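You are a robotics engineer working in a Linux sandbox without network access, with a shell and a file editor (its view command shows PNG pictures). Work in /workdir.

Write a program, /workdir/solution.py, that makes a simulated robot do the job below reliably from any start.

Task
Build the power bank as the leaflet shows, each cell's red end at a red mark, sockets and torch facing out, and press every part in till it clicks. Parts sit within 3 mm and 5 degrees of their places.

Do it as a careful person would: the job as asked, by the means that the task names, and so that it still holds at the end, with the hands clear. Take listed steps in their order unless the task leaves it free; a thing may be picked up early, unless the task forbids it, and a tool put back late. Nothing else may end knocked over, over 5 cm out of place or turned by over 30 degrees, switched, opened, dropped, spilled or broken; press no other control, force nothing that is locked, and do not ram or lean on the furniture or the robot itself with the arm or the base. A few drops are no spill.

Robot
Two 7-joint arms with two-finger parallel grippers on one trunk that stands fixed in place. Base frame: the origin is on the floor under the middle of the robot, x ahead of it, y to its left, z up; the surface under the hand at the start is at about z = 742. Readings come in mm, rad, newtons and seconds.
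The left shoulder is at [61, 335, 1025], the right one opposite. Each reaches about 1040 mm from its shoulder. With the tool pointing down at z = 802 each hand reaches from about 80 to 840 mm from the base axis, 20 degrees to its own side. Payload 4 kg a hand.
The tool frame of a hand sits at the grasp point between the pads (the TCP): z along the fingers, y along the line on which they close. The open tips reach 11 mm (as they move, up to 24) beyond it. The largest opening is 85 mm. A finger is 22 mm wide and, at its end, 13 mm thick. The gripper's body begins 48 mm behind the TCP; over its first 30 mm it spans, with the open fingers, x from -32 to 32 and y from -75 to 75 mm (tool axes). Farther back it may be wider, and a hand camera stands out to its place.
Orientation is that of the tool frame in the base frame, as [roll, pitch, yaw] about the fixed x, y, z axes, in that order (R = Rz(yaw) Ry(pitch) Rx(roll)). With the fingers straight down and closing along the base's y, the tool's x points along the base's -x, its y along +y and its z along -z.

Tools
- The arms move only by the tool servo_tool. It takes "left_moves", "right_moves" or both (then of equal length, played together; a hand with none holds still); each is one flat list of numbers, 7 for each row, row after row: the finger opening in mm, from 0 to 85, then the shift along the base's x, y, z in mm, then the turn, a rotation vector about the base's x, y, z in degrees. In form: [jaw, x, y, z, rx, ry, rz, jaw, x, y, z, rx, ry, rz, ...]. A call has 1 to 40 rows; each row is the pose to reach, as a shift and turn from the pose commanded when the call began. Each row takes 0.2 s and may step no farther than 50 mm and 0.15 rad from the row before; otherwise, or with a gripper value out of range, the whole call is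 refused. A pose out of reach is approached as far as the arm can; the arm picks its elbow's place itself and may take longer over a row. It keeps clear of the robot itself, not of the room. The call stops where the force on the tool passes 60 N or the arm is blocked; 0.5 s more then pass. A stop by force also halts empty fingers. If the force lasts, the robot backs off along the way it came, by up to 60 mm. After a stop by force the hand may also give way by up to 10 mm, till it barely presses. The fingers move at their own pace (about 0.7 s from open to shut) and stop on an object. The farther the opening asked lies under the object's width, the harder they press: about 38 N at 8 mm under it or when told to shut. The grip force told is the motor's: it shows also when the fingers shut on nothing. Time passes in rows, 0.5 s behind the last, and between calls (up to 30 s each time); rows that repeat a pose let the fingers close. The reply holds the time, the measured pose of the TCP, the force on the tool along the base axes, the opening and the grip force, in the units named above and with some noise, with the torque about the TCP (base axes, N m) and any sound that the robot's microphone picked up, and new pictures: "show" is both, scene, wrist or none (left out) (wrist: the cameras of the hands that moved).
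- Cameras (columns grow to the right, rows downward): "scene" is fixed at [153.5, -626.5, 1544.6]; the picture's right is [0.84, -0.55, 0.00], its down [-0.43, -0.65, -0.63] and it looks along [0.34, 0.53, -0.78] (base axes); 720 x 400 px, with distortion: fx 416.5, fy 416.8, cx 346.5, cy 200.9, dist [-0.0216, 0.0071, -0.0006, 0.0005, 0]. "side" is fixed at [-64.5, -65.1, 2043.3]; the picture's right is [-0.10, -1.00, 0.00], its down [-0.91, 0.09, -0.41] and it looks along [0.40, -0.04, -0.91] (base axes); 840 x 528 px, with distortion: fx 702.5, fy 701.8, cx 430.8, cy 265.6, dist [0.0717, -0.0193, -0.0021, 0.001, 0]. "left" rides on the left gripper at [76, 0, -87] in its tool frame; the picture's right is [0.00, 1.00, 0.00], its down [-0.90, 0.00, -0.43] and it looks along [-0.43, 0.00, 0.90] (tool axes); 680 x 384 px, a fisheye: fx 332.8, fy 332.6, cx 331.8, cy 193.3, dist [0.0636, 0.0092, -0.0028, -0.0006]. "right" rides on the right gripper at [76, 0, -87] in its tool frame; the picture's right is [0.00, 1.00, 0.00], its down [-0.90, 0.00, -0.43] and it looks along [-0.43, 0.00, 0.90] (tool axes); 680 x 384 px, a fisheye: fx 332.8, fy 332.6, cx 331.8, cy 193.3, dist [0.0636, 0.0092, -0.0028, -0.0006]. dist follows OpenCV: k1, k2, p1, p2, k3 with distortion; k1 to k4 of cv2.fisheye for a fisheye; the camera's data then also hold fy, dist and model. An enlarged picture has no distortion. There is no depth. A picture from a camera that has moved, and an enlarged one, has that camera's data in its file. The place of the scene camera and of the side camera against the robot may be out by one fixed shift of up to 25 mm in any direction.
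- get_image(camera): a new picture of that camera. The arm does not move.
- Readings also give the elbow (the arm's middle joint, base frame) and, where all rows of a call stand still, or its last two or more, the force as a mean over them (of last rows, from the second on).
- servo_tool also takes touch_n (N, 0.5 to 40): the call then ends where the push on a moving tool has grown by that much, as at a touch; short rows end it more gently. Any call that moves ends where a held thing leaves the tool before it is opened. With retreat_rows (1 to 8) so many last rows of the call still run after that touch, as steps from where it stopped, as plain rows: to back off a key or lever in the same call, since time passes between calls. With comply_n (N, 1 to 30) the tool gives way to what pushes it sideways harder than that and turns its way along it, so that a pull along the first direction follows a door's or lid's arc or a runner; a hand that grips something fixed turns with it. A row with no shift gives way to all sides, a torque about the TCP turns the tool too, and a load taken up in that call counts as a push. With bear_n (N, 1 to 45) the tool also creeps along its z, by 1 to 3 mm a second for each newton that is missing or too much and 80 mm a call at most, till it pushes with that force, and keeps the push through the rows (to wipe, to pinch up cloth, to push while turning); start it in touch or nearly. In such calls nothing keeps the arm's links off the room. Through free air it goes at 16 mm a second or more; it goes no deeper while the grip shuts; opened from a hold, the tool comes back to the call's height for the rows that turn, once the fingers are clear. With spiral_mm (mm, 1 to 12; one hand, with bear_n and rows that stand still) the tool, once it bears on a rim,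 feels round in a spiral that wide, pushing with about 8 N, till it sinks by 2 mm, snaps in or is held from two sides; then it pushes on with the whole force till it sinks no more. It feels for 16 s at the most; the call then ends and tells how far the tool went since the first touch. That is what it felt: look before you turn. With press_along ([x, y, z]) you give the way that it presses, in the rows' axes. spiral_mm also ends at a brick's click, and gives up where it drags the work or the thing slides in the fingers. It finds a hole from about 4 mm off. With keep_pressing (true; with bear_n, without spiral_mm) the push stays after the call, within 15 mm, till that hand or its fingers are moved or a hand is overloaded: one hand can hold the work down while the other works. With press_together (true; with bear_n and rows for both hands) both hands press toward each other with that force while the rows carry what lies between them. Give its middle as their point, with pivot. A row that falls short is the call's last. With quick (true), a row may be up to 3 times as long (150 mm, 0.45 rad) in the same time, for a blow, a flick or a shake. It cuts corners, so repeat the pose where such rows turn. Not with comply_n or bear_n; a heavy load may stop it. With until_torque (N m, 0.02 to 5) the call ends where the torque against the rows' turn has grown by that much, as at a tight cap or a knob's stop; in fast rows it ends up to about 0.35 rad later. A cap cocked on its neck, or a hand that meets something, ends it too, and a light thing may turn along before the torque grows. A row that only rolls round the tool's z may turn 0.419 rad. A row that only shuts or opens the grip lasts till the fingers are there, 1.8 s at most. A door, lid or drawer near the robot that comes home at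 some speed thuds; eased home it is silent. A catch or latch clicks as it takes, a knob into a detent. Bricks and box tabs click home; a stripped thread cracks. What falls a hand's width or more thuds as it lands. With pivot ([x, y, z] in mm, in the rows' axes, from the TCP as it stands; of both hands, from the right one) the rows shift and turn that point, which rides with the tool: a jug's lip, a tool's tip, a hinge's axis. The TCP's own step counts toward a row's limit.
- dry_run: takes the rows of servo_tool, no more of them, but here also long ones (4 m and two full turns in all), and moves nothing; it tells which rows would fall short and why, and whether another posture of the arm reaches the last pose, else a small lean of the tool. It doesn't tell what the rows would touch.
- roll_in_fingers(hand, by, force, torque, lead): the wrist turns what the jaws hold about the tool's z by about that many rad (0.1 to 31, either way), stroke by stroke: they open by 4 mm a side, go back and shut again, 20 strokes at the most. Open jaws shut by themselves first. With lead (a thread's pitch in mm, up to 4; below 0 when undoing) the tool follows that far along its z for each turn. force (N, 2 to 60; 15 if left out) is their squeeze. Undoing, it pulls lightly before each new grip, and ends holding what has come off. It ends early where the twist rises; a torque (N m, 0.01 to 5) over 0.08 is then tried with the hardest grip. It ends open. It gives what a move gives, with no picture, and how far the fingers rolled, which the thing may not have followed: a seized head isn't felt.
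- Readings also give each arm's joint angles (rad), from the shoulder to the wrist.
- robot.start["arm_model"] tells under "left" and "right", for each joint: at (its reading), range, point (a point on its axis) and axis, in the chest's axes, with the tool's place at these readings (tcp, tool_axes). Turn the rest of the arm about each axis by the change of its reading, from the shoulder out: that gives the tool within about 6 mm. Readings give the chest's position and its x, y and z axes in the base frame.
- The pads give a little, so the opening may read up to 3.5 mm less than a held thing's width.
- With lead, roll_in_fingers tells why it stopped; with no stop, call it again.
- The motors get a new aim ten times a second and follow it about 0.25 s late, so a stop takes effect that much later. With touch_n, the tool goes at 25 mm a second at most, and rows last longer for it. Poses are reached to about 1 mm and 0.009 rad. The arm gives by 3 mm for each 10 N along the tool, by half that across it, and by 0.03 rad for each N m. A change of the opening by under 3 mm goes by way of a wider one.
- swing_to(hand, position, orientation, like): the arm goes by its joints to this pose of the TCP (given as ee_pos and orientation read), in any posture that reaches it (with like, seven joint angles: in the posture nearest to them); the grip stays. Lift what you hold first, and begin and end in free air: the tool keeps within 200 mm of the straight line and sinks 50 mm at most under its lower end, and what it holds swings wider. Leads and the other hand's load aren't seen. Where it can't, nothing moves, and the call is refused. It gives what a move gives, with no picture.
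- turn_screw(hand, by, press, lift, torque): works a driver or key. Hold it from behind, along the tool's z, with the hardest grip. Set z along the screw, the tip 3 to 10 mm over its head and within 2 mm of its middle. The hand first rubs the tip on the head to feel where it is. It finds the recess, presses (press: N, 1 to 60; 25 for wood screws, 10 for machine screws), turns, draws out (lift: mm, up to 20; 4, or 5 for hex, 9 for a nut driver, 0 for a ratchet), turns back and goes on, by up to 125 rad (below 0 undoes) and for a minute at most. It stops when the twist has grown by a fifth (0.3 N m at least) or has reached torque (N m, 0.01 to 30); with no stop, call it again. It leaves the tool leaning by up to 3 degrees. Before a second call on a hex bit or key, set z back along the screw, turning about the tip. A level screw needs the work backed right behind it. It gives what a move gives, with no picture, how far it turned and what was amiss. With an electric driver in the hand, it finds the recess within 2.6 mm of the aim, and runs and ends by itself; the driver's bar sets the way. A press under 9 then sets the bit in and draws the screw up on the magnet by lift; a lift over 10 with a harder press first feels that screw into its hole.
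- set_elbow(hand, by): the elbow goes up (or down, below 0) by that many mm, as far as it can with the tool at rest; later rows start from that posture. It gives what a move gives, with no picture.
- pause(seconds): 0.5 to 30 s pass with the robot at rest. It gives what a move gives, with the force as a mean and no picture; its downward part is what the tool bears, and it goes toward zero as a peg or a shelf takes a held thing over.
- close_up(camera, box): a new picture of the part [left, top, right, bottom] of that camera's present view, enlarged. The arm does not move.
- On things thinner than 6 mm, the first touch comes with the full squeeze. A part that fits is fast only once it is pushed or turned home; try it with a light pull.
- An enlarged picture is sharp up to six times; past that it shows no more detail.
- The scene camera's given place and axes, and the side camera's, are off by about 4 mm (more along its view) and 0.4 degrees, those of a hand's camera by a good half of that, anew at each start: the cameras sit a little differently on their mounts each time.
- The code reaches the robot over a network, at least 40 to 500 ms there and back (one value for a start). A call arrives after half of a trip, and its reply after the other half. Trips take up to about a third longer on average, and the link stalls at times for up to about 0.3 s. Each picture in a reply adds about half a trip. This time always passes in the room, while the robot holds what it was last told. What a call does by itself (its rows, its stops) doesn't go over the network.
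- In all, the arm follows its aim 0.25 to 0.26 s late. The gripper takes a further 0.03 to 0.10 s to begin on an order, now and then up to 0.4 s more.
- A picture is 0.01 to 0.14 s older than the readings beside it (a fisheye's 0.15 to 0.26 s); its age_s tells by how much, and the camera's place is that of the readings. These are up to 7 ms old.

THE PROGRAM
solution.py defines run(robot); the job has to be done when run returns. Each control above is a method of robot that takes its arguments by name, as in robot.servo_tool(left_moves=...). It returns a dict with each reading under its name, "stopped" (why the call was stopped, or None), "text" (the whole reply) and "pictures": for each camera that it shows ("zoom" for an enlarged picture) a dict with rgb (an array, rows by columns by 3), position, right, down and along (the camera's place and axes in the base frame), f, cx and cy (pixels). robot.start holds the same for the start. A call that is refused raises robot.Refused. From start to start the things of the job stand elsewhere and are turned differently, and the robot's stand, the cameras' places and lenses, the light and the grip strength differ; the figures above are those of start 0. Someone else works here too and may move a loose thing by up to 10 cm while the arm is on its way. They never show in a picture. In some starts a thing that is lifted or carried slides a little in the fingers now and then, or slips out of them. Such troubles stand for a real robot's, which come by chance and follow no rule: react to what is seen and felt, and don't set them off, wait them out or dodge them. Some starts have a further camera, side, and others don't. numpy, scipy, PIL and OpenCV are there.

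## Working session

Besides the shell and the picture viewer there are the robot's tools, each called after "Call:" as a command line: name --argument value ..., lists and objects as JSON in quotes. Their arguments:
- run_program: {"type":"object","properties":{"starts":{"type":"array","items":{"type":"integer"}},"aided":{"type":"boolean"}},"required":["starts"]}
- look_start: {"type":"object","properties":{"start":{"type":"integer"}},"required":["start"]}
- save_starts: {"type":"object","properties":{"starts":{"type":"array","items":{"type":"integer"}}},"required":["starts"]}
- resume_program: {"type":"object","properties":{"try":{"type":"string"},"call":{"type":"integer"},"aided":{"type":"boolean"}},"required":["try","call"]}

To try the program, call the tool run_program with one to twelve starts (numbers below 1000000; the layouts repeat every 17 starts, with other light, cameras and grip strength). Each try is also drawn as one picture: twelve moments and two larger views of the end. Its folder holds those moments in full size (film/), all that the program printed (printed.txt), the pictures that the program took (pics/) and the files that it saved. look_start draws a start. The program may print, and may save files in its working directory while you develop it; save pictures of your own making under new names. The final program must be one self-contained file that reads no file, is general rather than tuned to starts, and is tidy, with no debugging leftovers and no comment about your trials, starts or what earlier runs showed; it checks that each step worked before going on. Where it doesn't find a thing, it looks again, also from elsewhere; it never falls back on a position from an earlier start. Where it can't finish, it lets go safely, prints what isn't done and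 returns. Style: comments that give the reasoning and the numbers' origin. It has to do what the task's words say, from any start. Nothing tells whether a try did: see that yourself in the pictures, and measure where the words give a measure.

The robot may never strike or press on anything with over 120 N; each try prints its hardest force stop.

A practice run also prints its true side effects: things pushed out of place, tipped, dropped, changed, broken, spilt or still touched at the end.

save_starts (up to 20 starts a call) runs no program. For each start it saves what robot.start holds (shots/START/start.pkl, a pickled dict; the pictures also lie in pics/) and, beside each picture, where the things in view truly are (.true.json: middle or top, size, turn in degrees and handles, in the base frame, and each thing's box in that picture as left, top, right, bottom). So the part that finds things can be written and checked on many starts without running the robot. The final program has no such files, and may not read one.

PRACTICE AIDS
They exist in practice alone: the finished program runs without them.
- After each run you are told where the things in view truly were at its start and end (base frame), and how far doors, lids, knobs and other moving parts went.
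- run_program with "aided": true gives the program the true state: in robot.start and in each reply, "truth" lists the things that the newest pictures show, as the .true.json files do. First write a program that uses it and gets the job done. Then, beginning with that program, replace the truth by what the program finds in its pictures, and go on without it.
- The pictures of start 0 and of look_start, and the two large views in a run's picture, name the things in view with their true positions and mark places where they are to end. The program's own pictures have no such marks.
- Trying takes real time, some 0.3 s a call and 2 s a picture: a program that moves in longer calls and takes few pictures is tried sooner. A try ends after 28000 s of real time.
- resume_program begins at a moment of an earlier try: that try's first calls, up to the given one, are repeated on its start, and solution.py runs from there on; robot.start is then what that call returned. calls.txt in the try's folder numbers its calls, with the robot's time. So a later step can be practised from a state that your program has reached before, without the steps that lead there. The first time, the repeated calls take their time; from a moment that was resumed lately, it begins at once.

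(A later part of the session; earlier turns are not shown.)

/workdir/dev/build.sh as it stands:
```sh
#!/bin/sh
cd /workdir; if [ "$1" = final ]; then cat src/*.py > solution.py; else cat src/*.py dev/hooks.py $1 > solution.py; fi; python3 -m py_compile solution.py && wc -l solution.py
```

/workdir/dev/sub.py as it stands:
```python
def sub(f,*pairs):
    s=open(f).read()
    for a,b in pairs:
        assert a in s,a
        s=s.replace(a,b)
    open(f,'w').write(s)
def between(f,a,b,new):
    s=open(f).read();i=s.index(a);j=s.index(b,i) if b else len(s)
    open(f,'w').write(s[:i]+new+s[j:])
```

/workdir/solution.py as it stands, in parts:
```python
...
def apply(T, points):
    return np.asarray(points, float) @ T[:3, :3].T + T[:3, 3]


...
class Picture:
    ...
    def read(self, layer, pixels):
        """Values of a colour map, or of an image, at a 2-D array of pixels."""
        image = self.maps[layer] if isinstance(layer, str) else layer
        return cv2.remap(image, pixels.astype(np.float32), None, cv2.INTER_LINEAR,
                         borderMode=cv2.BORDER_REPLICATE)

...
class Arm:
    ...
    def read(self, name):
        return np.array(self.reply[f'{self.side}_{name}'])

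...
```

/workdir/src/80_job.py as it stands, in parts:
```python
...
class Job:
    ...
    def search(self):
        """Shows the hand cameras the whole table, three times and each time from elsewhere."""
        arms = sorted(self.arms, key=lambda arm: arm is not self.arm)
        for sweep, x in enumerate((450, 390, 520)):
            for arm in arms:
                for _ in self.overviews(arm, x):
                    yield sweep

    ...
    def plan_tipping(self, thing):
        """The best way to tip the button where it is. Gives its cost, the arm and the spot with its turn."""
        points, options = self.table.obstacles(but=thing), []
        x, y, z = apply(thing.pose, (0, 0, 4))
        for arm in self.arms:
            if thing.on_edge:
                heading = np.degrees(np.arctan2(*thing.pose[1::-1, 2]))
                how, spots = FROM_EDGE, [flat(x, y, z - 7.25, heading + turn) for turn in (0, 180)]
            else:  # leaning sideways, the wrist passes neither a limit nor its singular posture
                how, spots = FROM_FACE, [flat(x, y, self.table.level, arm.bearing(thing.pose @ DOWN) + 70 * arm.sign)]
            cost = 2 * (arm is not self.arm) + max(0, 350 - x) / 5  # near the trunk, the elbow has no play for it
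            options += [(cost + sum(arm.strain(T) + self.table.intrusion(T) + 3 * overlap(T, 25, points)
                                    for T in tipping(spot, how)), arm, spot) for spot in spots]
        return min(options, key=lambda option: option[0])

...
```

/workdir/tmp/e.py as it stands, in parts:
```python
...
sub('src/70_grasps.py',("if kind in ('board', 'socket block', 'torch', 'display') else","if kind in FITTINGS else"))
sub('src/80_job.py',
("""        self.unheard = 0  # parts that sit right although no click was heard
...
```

```bash
cd /workdir; for r in runs/042_* runs/043_*; do echo -n "${r#runs/}: snaps $(grep HEARD $r/trace.txt | grep -o snap | wc -l) pops $(grep HEARD $r/trace.txt | grep -o pop | wc -l) thuds $(grep HEARD $r/trace.txt | grep -o thud | wc -l) | "; done; echo; f=runs/043_start289/trace.txt; n=$(grep -n "===== button" $f | head -1 | cut -d: -f1); sed -n "$n,\$p" $f | grep -v "settle\|   to " | cut -c1-150 | head -32; grep -n "===== grey deck\|===== white deck" $f; ls runs/043_start289/film | head -20
```

```text
042_start273: snaps 16 pops 0 thuds 0 | 042_start274: snaps 16 pops 0 thuds 0 | 042_start275: snaps 16 pops 0 thuds 0 | 042_start276: snaps 16 pops 0 thuds 0 | 042_start277: snaps 16 pops 0 thuds 0 | 042_start278: snaps 16 pops 0 thuds 0 | 042_start279: snaps 16 pops 0 thuds 0 | 042_start280: snaps 16 pops 0 thuds 0 | 042_start281: snaps 16 pops 0 thuds 0 | 042_start282: snaps 16 pops 0 thuds 0 | 042_start283: snaps 16 pops 0 thuds 0 | 042_start284: snaps 16 pops 0 thuds 0 | 043_start276: snaps 16 pops 0 thuds 0 | 043_start285: snaps 16 pops 0 thuds 0 | 043_start286: snaps 16 pops 0 thuds 0 | 043_start287: snaps 16 pops 0 thuds 0 | 043_start288: snaps 16 pops 0 thuds 0 | 043_start289: snaps 16 pops 0 thuds 0 | 043_start290: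 snaps 16 pops 0 thuds 0 | 043_start291: snaps 16 pops 0 thuds 0 | 
[1043 1877] ===== button (-30, 0, 64) try 0 fast 15 15
[1043 1877] pick
[1043 1877]   plan right [  0. 330.   0.   6.   0.   0.   0.   0.] [ 544.72 -209.35  741.89] y0.0 t0.0 ov 0.0 tool [  0.   0. 315.]
[1045 1882]    tidy 1 [ -7.  45. -30.  83.  25.  59. 121.] [  4.  41. -10.  83.   8.  56. 134.] [ 353. -372. 1327.]
[1047 1883]    fit button m0.99 e1.00 [ 544.5  -208.56  742.4 ] y0.0 t0.1 d [-0.22  0.79  0.5 ] [0.05 0.06 0.  ] pic [1047]
[1047 1883]   plan right [  0. 330.   0.   6.   0.   0.   0.   0.] [ 544.5  -208.56  742.4 ] y0.0 t0.1 ov 0.0 tool [  0.   0. 315.]
[1049 1888]    feel 5 free tool-goal [-0.88 -0.77 -2.5 ] z 794.5 F [0.8 0.  0.8]
[1052 1890]    fit button m0.99 e1.00 [ 543.25 -207.63  743.34] y0.0 t0.1 d [-1.25  0.93  0.94] [-0.01  0.04 -0.  ] pic [1052]
[1052 1890]    fit button m0.93 e0.94 [ 544.52 -208.45  741.48] y0.0 t0.1 d [ 1.27 -0.82 -1.85] [-0.05  0.03  0.  ] pic [1052, 1047]
[1053 1893]    feel 4 free tool-goal [-0.18  0.36  0.62] z 768.7 F [-0.4 -0.5 -0.3]
[1054 1894]    grip 0 14.9 F [-1.4  0.4  1.4]
[1055 1896] carry
[1056 1901]    STOPPED stopped in row 22 (right hand): the held thing left the tool; the commanded pose is now the measured one
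[1056 1901] TROUBLE in go the part slipped out of the fingers
[1056 1901] recover
[1062 1908]    fit stack m0.78 e0.79 [ 375.66 -172.49  740.29] y-62.3 t0.1 d [-0.01 -0.3  -1.31] [-0.08 -0.   -0.04] pic [1062]
[1064 1910]   scan - [] + []
[1067 1921]    tidy 1 [ 55.  20.  41. 110. -15.  56. -72.] [ 46.  18.  28. 109. -10.  55. -78.] [ 150. -214. 1418.]
[1069 1922]    fit stack m0.79 e0.79 [ 375.94 -172.31  740.72] y-62.3 t0.0 d [-0.03  0.33 -0.88] [-0.01  0.01  0.01] pic [1069]
[1073 1925]    fit button m0.77 e1.00 [ 438.98 -218.63  751.3 ] y-80.0 t0.2 d [ 0.19 -1.07 -0.3 ] [0.03 0.15 0.  ] pic [1073]
[1073 1925]    fit button m0.79 e1.00 [ 438.98 -218.63  751.3 ] y100.0 t0.2 d [-0.19  1.07 -0.3 ] [-0.03 -0.15  0.  ] pic [1073]
[1073 1925]   scan - [] + [('button', '[ 438.98 -218.63  751.3 ] y-0.0 t0.2')]
[1073 1925] ===== button (-30, 0, 64) try 1 fast 15 15
[1073 1925] pick
[1073 1925]   plan right [  7.  210.    2.7   6.  -16.    0.    0.    0. ] [ 438.98 -218.63  751.3 ] y-0.0 t0.2 ov 0.0 tool [ -8.  14. 190.]
[1076 1932]    fit button m0.75 e0.98 [ 440.19 -217.73  750.68] y0.0 t0.1 d [ 1.2   0.9  -0.63] [-0.06  0.12 -0.  ] pic [1076]
[1076 1932]   plan right [  4.8 210.    0.    6.  -16.    0.    0.    0. ] [ 440.19 -217.73  750.68] y0.0 t0.1 ov 0.7 tool [ -8.  14. 190.]
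[1078 1937]    feel 5 free tool-goal [-0.03  0.64  0.47] z 806.2 F [ 0.1 -0.3 -0.1]
[1080 1938]    fit button m0.91 e1.00 [ 444.29 -215.5   749.19] y0.0 t0.1 d [ 4.11  2.23 -1.49] [ 0.02 -0.05 -0.  ] pic [1080]
[1080 1938]    fit button m0.88 e0.98 [ 439.2  -218.24  743.2 ] y-0.0 t2.1 d [-5.08 -2.75 -5.99] [ 1.74 -1.12 -0.02] pic [1080, 1076]
[1082 1942]    feel 4 touch tool-goal [0.76 0.33 2.36] z 773.9 F [ 0.  -0.2 -1.1]
[1083 1944]    grip 0 0.0 F [0.4 0.1 3.8]
515:[600 1086] ===== grey deck (0, 0, 12) try 0 fast 4 4
696:[786 1434] ===== white deck (0, 0, 34) try 0 fast 9 9
00_0s.png
01_66s.png
02_125s.png
03_203s.png
04_318s.png
05_499s.png
06_700s.png
07_917s.png
08_1138s.png
09_1402s.png
10_1730s.png
11_2116s.png
```

```bash
cd /workdir; f=runs/043_start289/trace.txt; n=$(grep -n "===== button" $f | head -1 | cut -d: -f1); sed -n "$((n+32)),\$p" $f | grep -v "settle\|   to \|tidy" | cut -c1-130 | head -70; python3 dev/show.py 043_start289 1073 1076 1080.0
```

```text
[1080 1938]    fit button m0.91 e1.00 [ 444.29 -215.5   749.19] y0.0 t0.1 d [ 4.11  2.23 -1.49] [ 0.02 -0.05 -0.  ] pic [1080]
[1080 1938]    fit button m0.88 e0.98 [ 439.2  -218.24  743.2 ] y-0.0 t2.1 d [-5.08 -2.75 -5.99] [ 1.74 -1.12 -0.02] pic [1080, 10
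[1082 1942]    feel 4 touch tool-goal [0.76 0.33 2.36] z 773.9 F [ 0.  -0.2 -1.1]
[1083 1944]    grip 0 0.0 F [0.4 0.1 3.8]
[1084 1945]    grip 26 26.7 F [ 0.7 -0.2  0. ]
[1084 1945] TROUBLE in pick the fingers did not close on the button
[1084 1945] recover
[1089 1951]    fit stack m0.78 e0.80 [ 374.54 -173.52  740.27] y-63.5 t0.1 d [ 0.41 -1.8  -1.33] [-0.06 -0.02 -1.21] pic [1089]
[1091 1953]   scan - [] + []
[1091 1953] ===== button (-30, 0, 64) try 2 fast 15 15
[1091 1953] pick
[1091 1953]   plan right [  4.8 180.    0.    6.  -16.    0.    0.    0. ] [ 439.2  -218.24  743.2 ] y-0.0 t2.1 ov 0.6 tool [  2. 
[1095 1958]    fit button m0.74 e1.00 [ 438.82 -218.86  743.59] y-0.0 t2.2 d [-0.37 -0.61  0.42] [-0.   -0.08  0.  ] pic [1095]
[1095 1958]    fit stack m0.40 e0.55 [ 437.37 -219.    741.66] y1.4 t0.0 d [-1.83 -0.76  0.06] [ 0.   -0.03  1.36] pic [1095]
[1095 1958]    fit stack m0.33 e0.45 [ 438.6  -218.91  741.61] y36.6 t0.0 d [-0.85 -0.28  0.01] [-0.    0.01  6.6 ] pic [1095]
[1095 1958]    fit stack m0.41 e0.57 [ 438.96 -218.6   741.57] y59.8 t0.0 d [-0.43  0.03 -0.03] [ 0.    0.02 -0.16] pic [1095]
[1095 1958]    fit stack m0.43 e0.61 [ 438.79 -218.59  741.63] y88.3 t0.0 d [-0.35  0.41  0.03] [-0.   -0.01 -1.7 ] pic [1095]
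[1095 1958]    fit stack m0.28 e0.41 [ 438.7  -219.24  741.6 ] y121.5 t0.0 d [-0.61  0.93  0.  ] [-0.    0.    1.46] pic [1095]
[1095 1958]    fit stack m0.30 e0.43 [ 438.61 -219.03  741.64] y144.6 t0.0 d [0.12 0.98 0.04] [-0.    0.01 -5.35] pic [1095]
[1095 1958]   plan right [  4.8 180.    0.    6.  -16.    0.    0.    0. ] [ 438.82 -218.86  743.59] y-0.0 t2.2 ov 1.0 tool [  2. 
[1097 1964]    feel 5 free tool-goal [ 0.2  -0.05  1.1 ] z 800.0 F [-0.5 -0.7  0.6]
[1100 1966]    fit button m0.95 e1.00 [ 440.6  -219.31  744.75] y-0.0 t2.1 d [ 1.8  -0.4   1.13] [-0.06  0.07 -0.  ] pic [1100]
[1100 1966]    fit button m0.93 e1.00 [ 438.82 -219.11  743.16] y-0.0 t1.8 d [-1.81  0.14 -1.56] [-1.24 -0.71  0.  ] pic [1100, 10
[1102 1970]    feel 4 free tool-goal [0.51 0.18 1.11] z 772.6 F [ 0.1 -0.4  0.5]
[1103 1971]    grip 0 13.8 F [ 0.5 -0.9  1.1]
[1104 1974] set_aside
[1106 1983]    feel 3 touch tool-goal [-0.06 -1.5   9.58] z 772.5 F [-0.1  0.8  0.4]
[1106 1983] let_go
[1107 1984]    grip 21 20.8 F [-0.6 -0.2  0.2]
[1110 1994]    feel 3 free tool-goal [ 0.22  1.26 -0.21] z 768.0 F [ 0.4 -0.4  1.7]
[1111 1995]    grip 0 14.8 F [-0.5 -0.6  3.3]
[1113 2003]    feel 1.5 touch tool-goal [ 0.17  1.13 10.85] z 767.7 F [ 0.3 -0.6  0.4]
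[1114 2004]    grip 18 19.0 F [ 0.3 -0.6  0.4]
[1118 2014]    feel 3 free tool-goal [ 0.59 -0.61 -1.28] z 768.6 F [ 1.3 -0.1  1.1]
[1119 2015]    grip 0 14.7 F [ 0.4 -0.1 -0.4]
[1121 2023]    feel 1.5 touch tool-goal [0.04 0.18 8.26] z 770.6 F [0.1 0.2 0.4]
[1122 2024]    grip 18 18.4 F [ 0.2  0.1 -0.2]
[1123 2025] recover
[1130 2035]    fit stack m0.81 e0.82 [ 373.68 -170.78  740.78] y-62.5 t0.0 d [-2.84  0.46 -0.82] [-0.01  0.02  0.99] pic [1130]
[1134 2038]    fit button m0.99 e1.00 [ 487.99 -225.71  741.97] y-60.0 t0.1 d [-0.69 -0.61  0.37] [-0.06 -0.05 -0.  ] pic [1134]
[1134 2038]    fit button m0.99 e1.00 [ 487.99 -225.71  741.97] y120.0 t0.1 d [0.69 0.61 0.37] [ 0.06  0.05 -0.  ] pic [1134]
[1134 2038]   scan - [] + [('button', '[ 487.99 -225.71  741.97] y-0.0 t0.1')]
[1134 2038] ===== button (-30, 0, 64) try 3 fast 15 15
[1134 2038] pick
[1134 2038]   plan right [  0. 330.   0.   6.   0.   0.   0.   0.] [ 487.99 -225.71  741.97] y-0.0 t0.1 ov 0.0 tool [ -0.   0. 316
[1139 2054]    fit button m0.98 e1.00 [ 488.09 -225.84  742.36] y-0.0 t0.1 d [ 0.1  -0.14  0.4 ] [0.04 0.02 0.  ] pic [1139]
[1139 2054]   plan right [  0. 330.   0.   6.   0.   0.   0.   0.] [ 488.09 -225.84  742.36] y-0.0 t0.1 ov 0.0 tool [ -0.   0. 316
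[1141 2059]    feel 5 free tool-goal [-0.14  0.41  0.54] z 797.5 F [-0.4 -0.3  0.5]
[1144 2061]    fit button m0.99 e1.00 [ 487.24 -224.92  743.27] y-0.0 t0.1 d [-0.85  0.92  0.91] [-0.01  0.04  0.  ] pic [1144]
[1144 2061]    fit button m0.93 e0.94 [ 488.18 -225.69  741.79] y-0.0 t0.1 d [ 0.94 -0.77 -1.48] [-0.05  0.03  0.  ] pic [1144, 11
[1145 2064]    feel 4 free tool-goal [ 0.27 -0.34  0.31] z 768.7 F [-0.3  0.2  0.2]
[1146 2065]    grip 0 14.9 F [-0.1  0.4 -0.3]
[1147 2067] carry
[1150 2072]    fit stack m0.77 e0.78 [ 373.4  -171.48  739.34] y-62.6 t0.1 d [ 0.5  -0.57 -2.26] [-0.05  0.01 -0.09] pic [1150]
[1152 2074]    fit button m0.47 e0.97 [ 460.02 -169.57  778.94] y117.6 t0.1 d [ 0.95 -0.41  0.74] [ 0.01  0.35 -0.  ] pic [1152]
[1152 2074]   seated [ 359.87 -146.31  831.66] y117.4 t0.4 load [ 1.27  0.41 26.07] y-0.0 t0.4
[1152 2074] place
[1155 2080]    fit stack m0.89 e0.92 [ 373.63 -170.57  740.84] y-62.2 t0.0 d [-0.71  0.62 -0.76] [-0.   -0.03  0.41] pic [1155]
[1157 2082]    fit button m0.21 e0.48 [ 359.63 -144.81  828.32] y117.7 t0.5 d [ 0.22 -0.15  0.27] [ 0.01 -0.06  0.  ] pic [1157]
[1157 2082]    fit button m0.14 e0.47 [ 361.19 -148.19  827.63] y117.7 t0.4 d [ 1.5   0.03 -0.37] [ 0.    0.05 -0.  ] pic [1157]
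[1157 2082]    fit button m0.20 e0.47 [ 359.33 -144.25  829.29] y117.7 t0.9 d [-4.13 -0.14  1.21] [ 0.   -0.54 -0.  ] pic [1157]
[1157 2082]    fit button m0.16 e0.36 [ 360.48 -146.73  824.59] y117.7 t0.7 d [-1.91 -0.03  0.56] [ 0.   -0.32  0.  ] pic [1157]
[1157 2082]   seated [ 359.87 -145.74  831.39] y117.8 t0.3 load [ 1.49  0.56 25.8 ] y-0.0 t0.3
[1158 2084]    feel 5 free tool-goal [ 0.93  0.14 -0.79] z 839.6 F [-0.2  0.   0. ]
[1161 2088]    feel 2 free tool-goal [-0.17 -0.86 -0.09] z 833.3 F [-1.1  0.2 -0.5]
[1162 2089] let_go
[1163 2090]    grip 22 22.0 F [ 0.6 -1.  -0.2]
[1164 2092] secure
[1164 2092] press_home
[1166 2099]    HEARD snap
```

View /workdir/tmp/a.png

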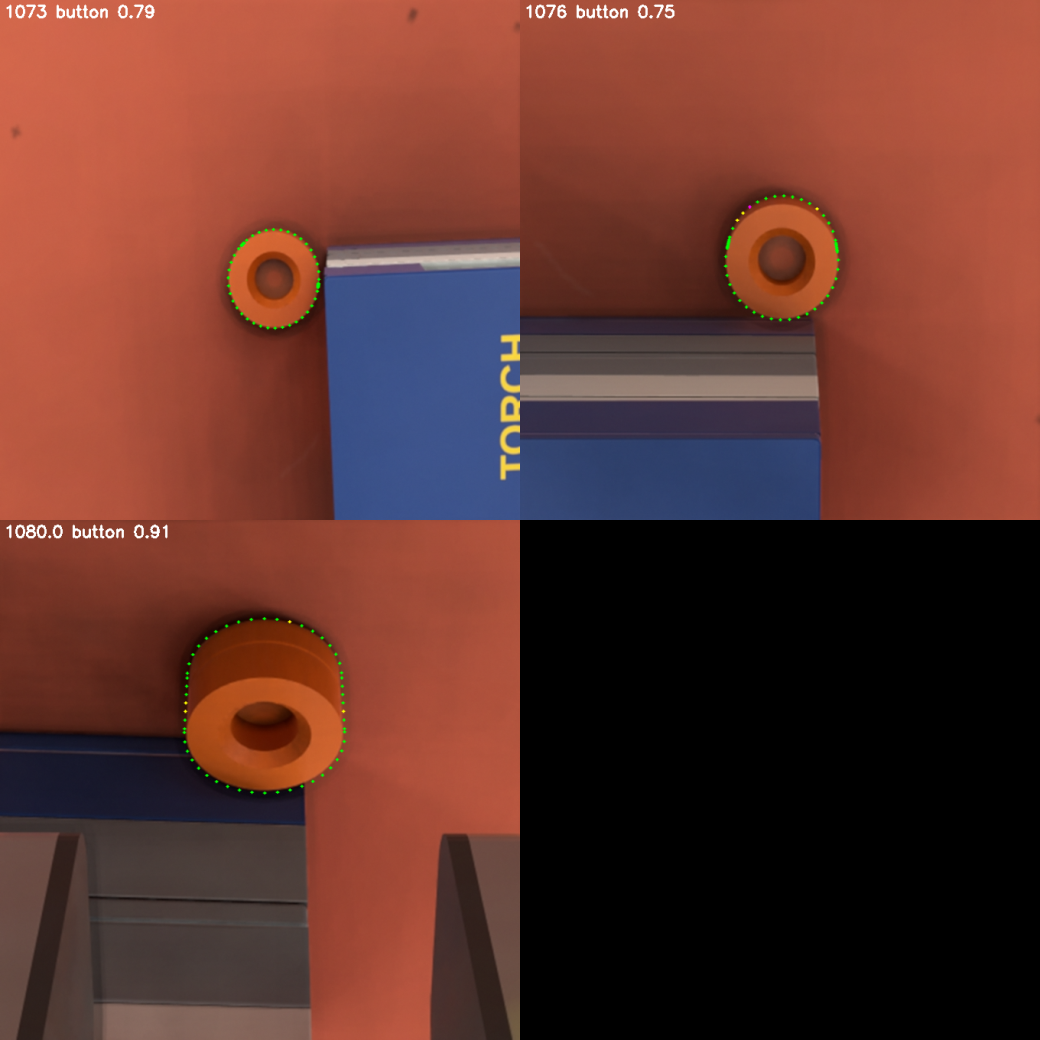

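```bash
cd /workdir; python3 - <<'E'
import sys; sys.path[:0]=['dev']
from sub import *
sub('src/80_job.py',("        x, y, z = apply(thing.pose, (0, 0, 4))\n","        x, y, z = apply(thing.pose, (0, 0, 4))  # its middle, a radius above the ground if it stands\n"))
E
dev/build.sh final; awk 'length>120{print FILENAME": "FNR}' solution.py; python3 - <<'E'
import ast,re,collections
s=open('/workdir/solution.py').read(); t=ast.parse(s)
names=collections.Counter(re.findall(r'[A-Za-z_]\w*',s))
defs=[n.name for n in ast.walk(t) if isinstance(n,(ast.FunctionDef,ast.ClassDef))]+[x.id for n in ast.walk(t) if isinstance(n,ast.Assign) for tt in n.targets for x in ast.walk(tt) if isinstance(x,ast.Name)]
print('used once:',sorted({d for d in defs if names[d]<2}))
for f in ast.walk(t):
    if isinstance(f,ast.FunctionDef):
        st={x.id for x in ast.walk(f) if isinstance(x,ast.Name) and isinstance(x.ctx,ast.Store)}|{a.arg for a in f.args.args}
        ld={x.id for x in ast.walk(f) if isinstance(x,ast.Name) and isinstance(x.ctx,ast.Load)}
        if st-ld-{'_','self'}: print(f.name,st-ld-{'_','self'})
print([l for l in s.splitlines() if re.search(r'open\(|truth|pickle|debug|TODO|trial|start [0-9]|runs?\b|imwrite|import ',l)])
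E
sed -n '/def plan_tipping/,/# -* placing/p' solution.py; sed -n '/def fit_part/,/def resting/p' solution.py
```

```text
1783 solution.py
used once: ['run']
['import collections', 'import functools', 'import itertools', 'import cv2', 'import numpy as np', 'from scipy.spatial.transform import Rotation', 'def run(robot):']
    def plan_tipping(self, thing):
        """The best way to tip the button where it is. Gives its cost, the arm and the spot with its turn."""
        points, options = self.table.obstacles(but=thing), []
        x, y, z = apply(thing.pose, (0, 0, 4))  # its middle, a radius above the ground if it stands
        for arm in self.arms:
            if thing.on_edge:
                heading = np.degrees(np.arctan2(*thing.pose[1::-1, 2]))
                how, spots = FROM_EDGE, [flat(x, y, z - 7.25, heading + turn) for turn in (0, 180)]
            else:  # leaning sideways, the wrist passes neither a limit nor its singular posture
                how, spots = FROM_FACE, [flat(x, y, self.table.level, arm.bearing(thing.pose @ DOWN) + 70 * arm.sign)]
            cost = 2 * (arm is not self.arm) + max(0, 350 - x) / 5  # near the trunk, the elbow has no play for it
            options += [(cost + sum(arm.strain(T) + self.table.intrusion(T) + 3 * overlap(T, 25, points)
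                                    for T in tipping(spot, how)), arm, spot) for spot in spots]
        return min(options, key=lambda option: option[0])

    def turn_over(self, thing):
        """Tips the button from one face onto the other, or from its edge onto a face.
        It topples in the end, so it has to be looked for anew."""
        _, arm, spot = self.plan_tipping(thing)
        self.table.loose.remove(thing)
        self.use(arm)
        width = width_of('button', 0)
        for how in [FROM_EDGE] if thing.on_edge else [FROM_FACE, FROM_EDGE]:
            start, end = tipping(spot, how)
            arm.jaw = width + 10
            self.travel(raised(start, 20))
            arm.feel(start, force=3, pace=2)
            try:
                arm.grip(0)
                if abs(arm.read('opening') - width) > 2:
                    raise Trouble('the fingers did not close on the button')
                arm.go(raised(start, 12), raised(end, 14))
                arm.feel(raised(end, -4), force=1.5, pace=0.8)
            finally:
                arm.grip(width + 4)
            arm.go(raised(arm.aim, 20))
        self.recover('button')

    # ------------------------------------------------------------ placing
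    def fit_part(self, kind, guesses, picture, askew, but=None, fitter=fit):
        """Fits a lying part to a picture, first as it is guessed and, if that
        is poor and it may be askew, from tilted guesses. Gives pose and match."""
        solids = SHAPES[kind]
        T, match = best(fitter(solids, guess, [picture], freedom(kind, False)) for guess in guesses)
        # A tilt also explains away one unclear edge, so it needs a reason.
        if askew and (match < MATCH or match < 0.75 and self.may_lean(kind, T, but)):
            tilts = [(0, 0, 0), (0, 18, 0), (0, -18, 0)] + [(18, 0, 0), (-18, 0, 0)] * (kind != 'cell')
            other = best(fitter(solids, guess @ turned(surface_of(kind).mean(0), tilt), [picture], freedom(kind, True),
                                around=self.bodies(guess, but)) for guess in guesses for tilt in tilts)
            if other[1] > match + 0.1:
                T, match = other
        if askew and kind == 'button' and match < 0.75:
            other = self.fit_standing(guesses[0][:3, 3], picture, fitter)
            if other[1] > 0.82:  # about 1 if it stands, and up to 0.77 if it lies flat
                T, match = other
        return self.resting(kind, T, picture.eye), match

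    def fit_standing(self, near, picture, fitter):
        """Fits the button as it stands on its edge, on the table or on the top shell."""
        ground = self.level + dict(STEPS)['button'][2] * (self.beside(near) == 0)
        T, match = best(fitter(STANDING, flat(*near[:2], ground, yaw), [picture], (8, 8, 1.2, 0.01, 0.7, 20))
                        for yaw in range(0, 180, 30))
        return T @ pose((-4, 0, 7.25), (0, 90, 0)), match

    def resting(self, kind, T, eye):
```

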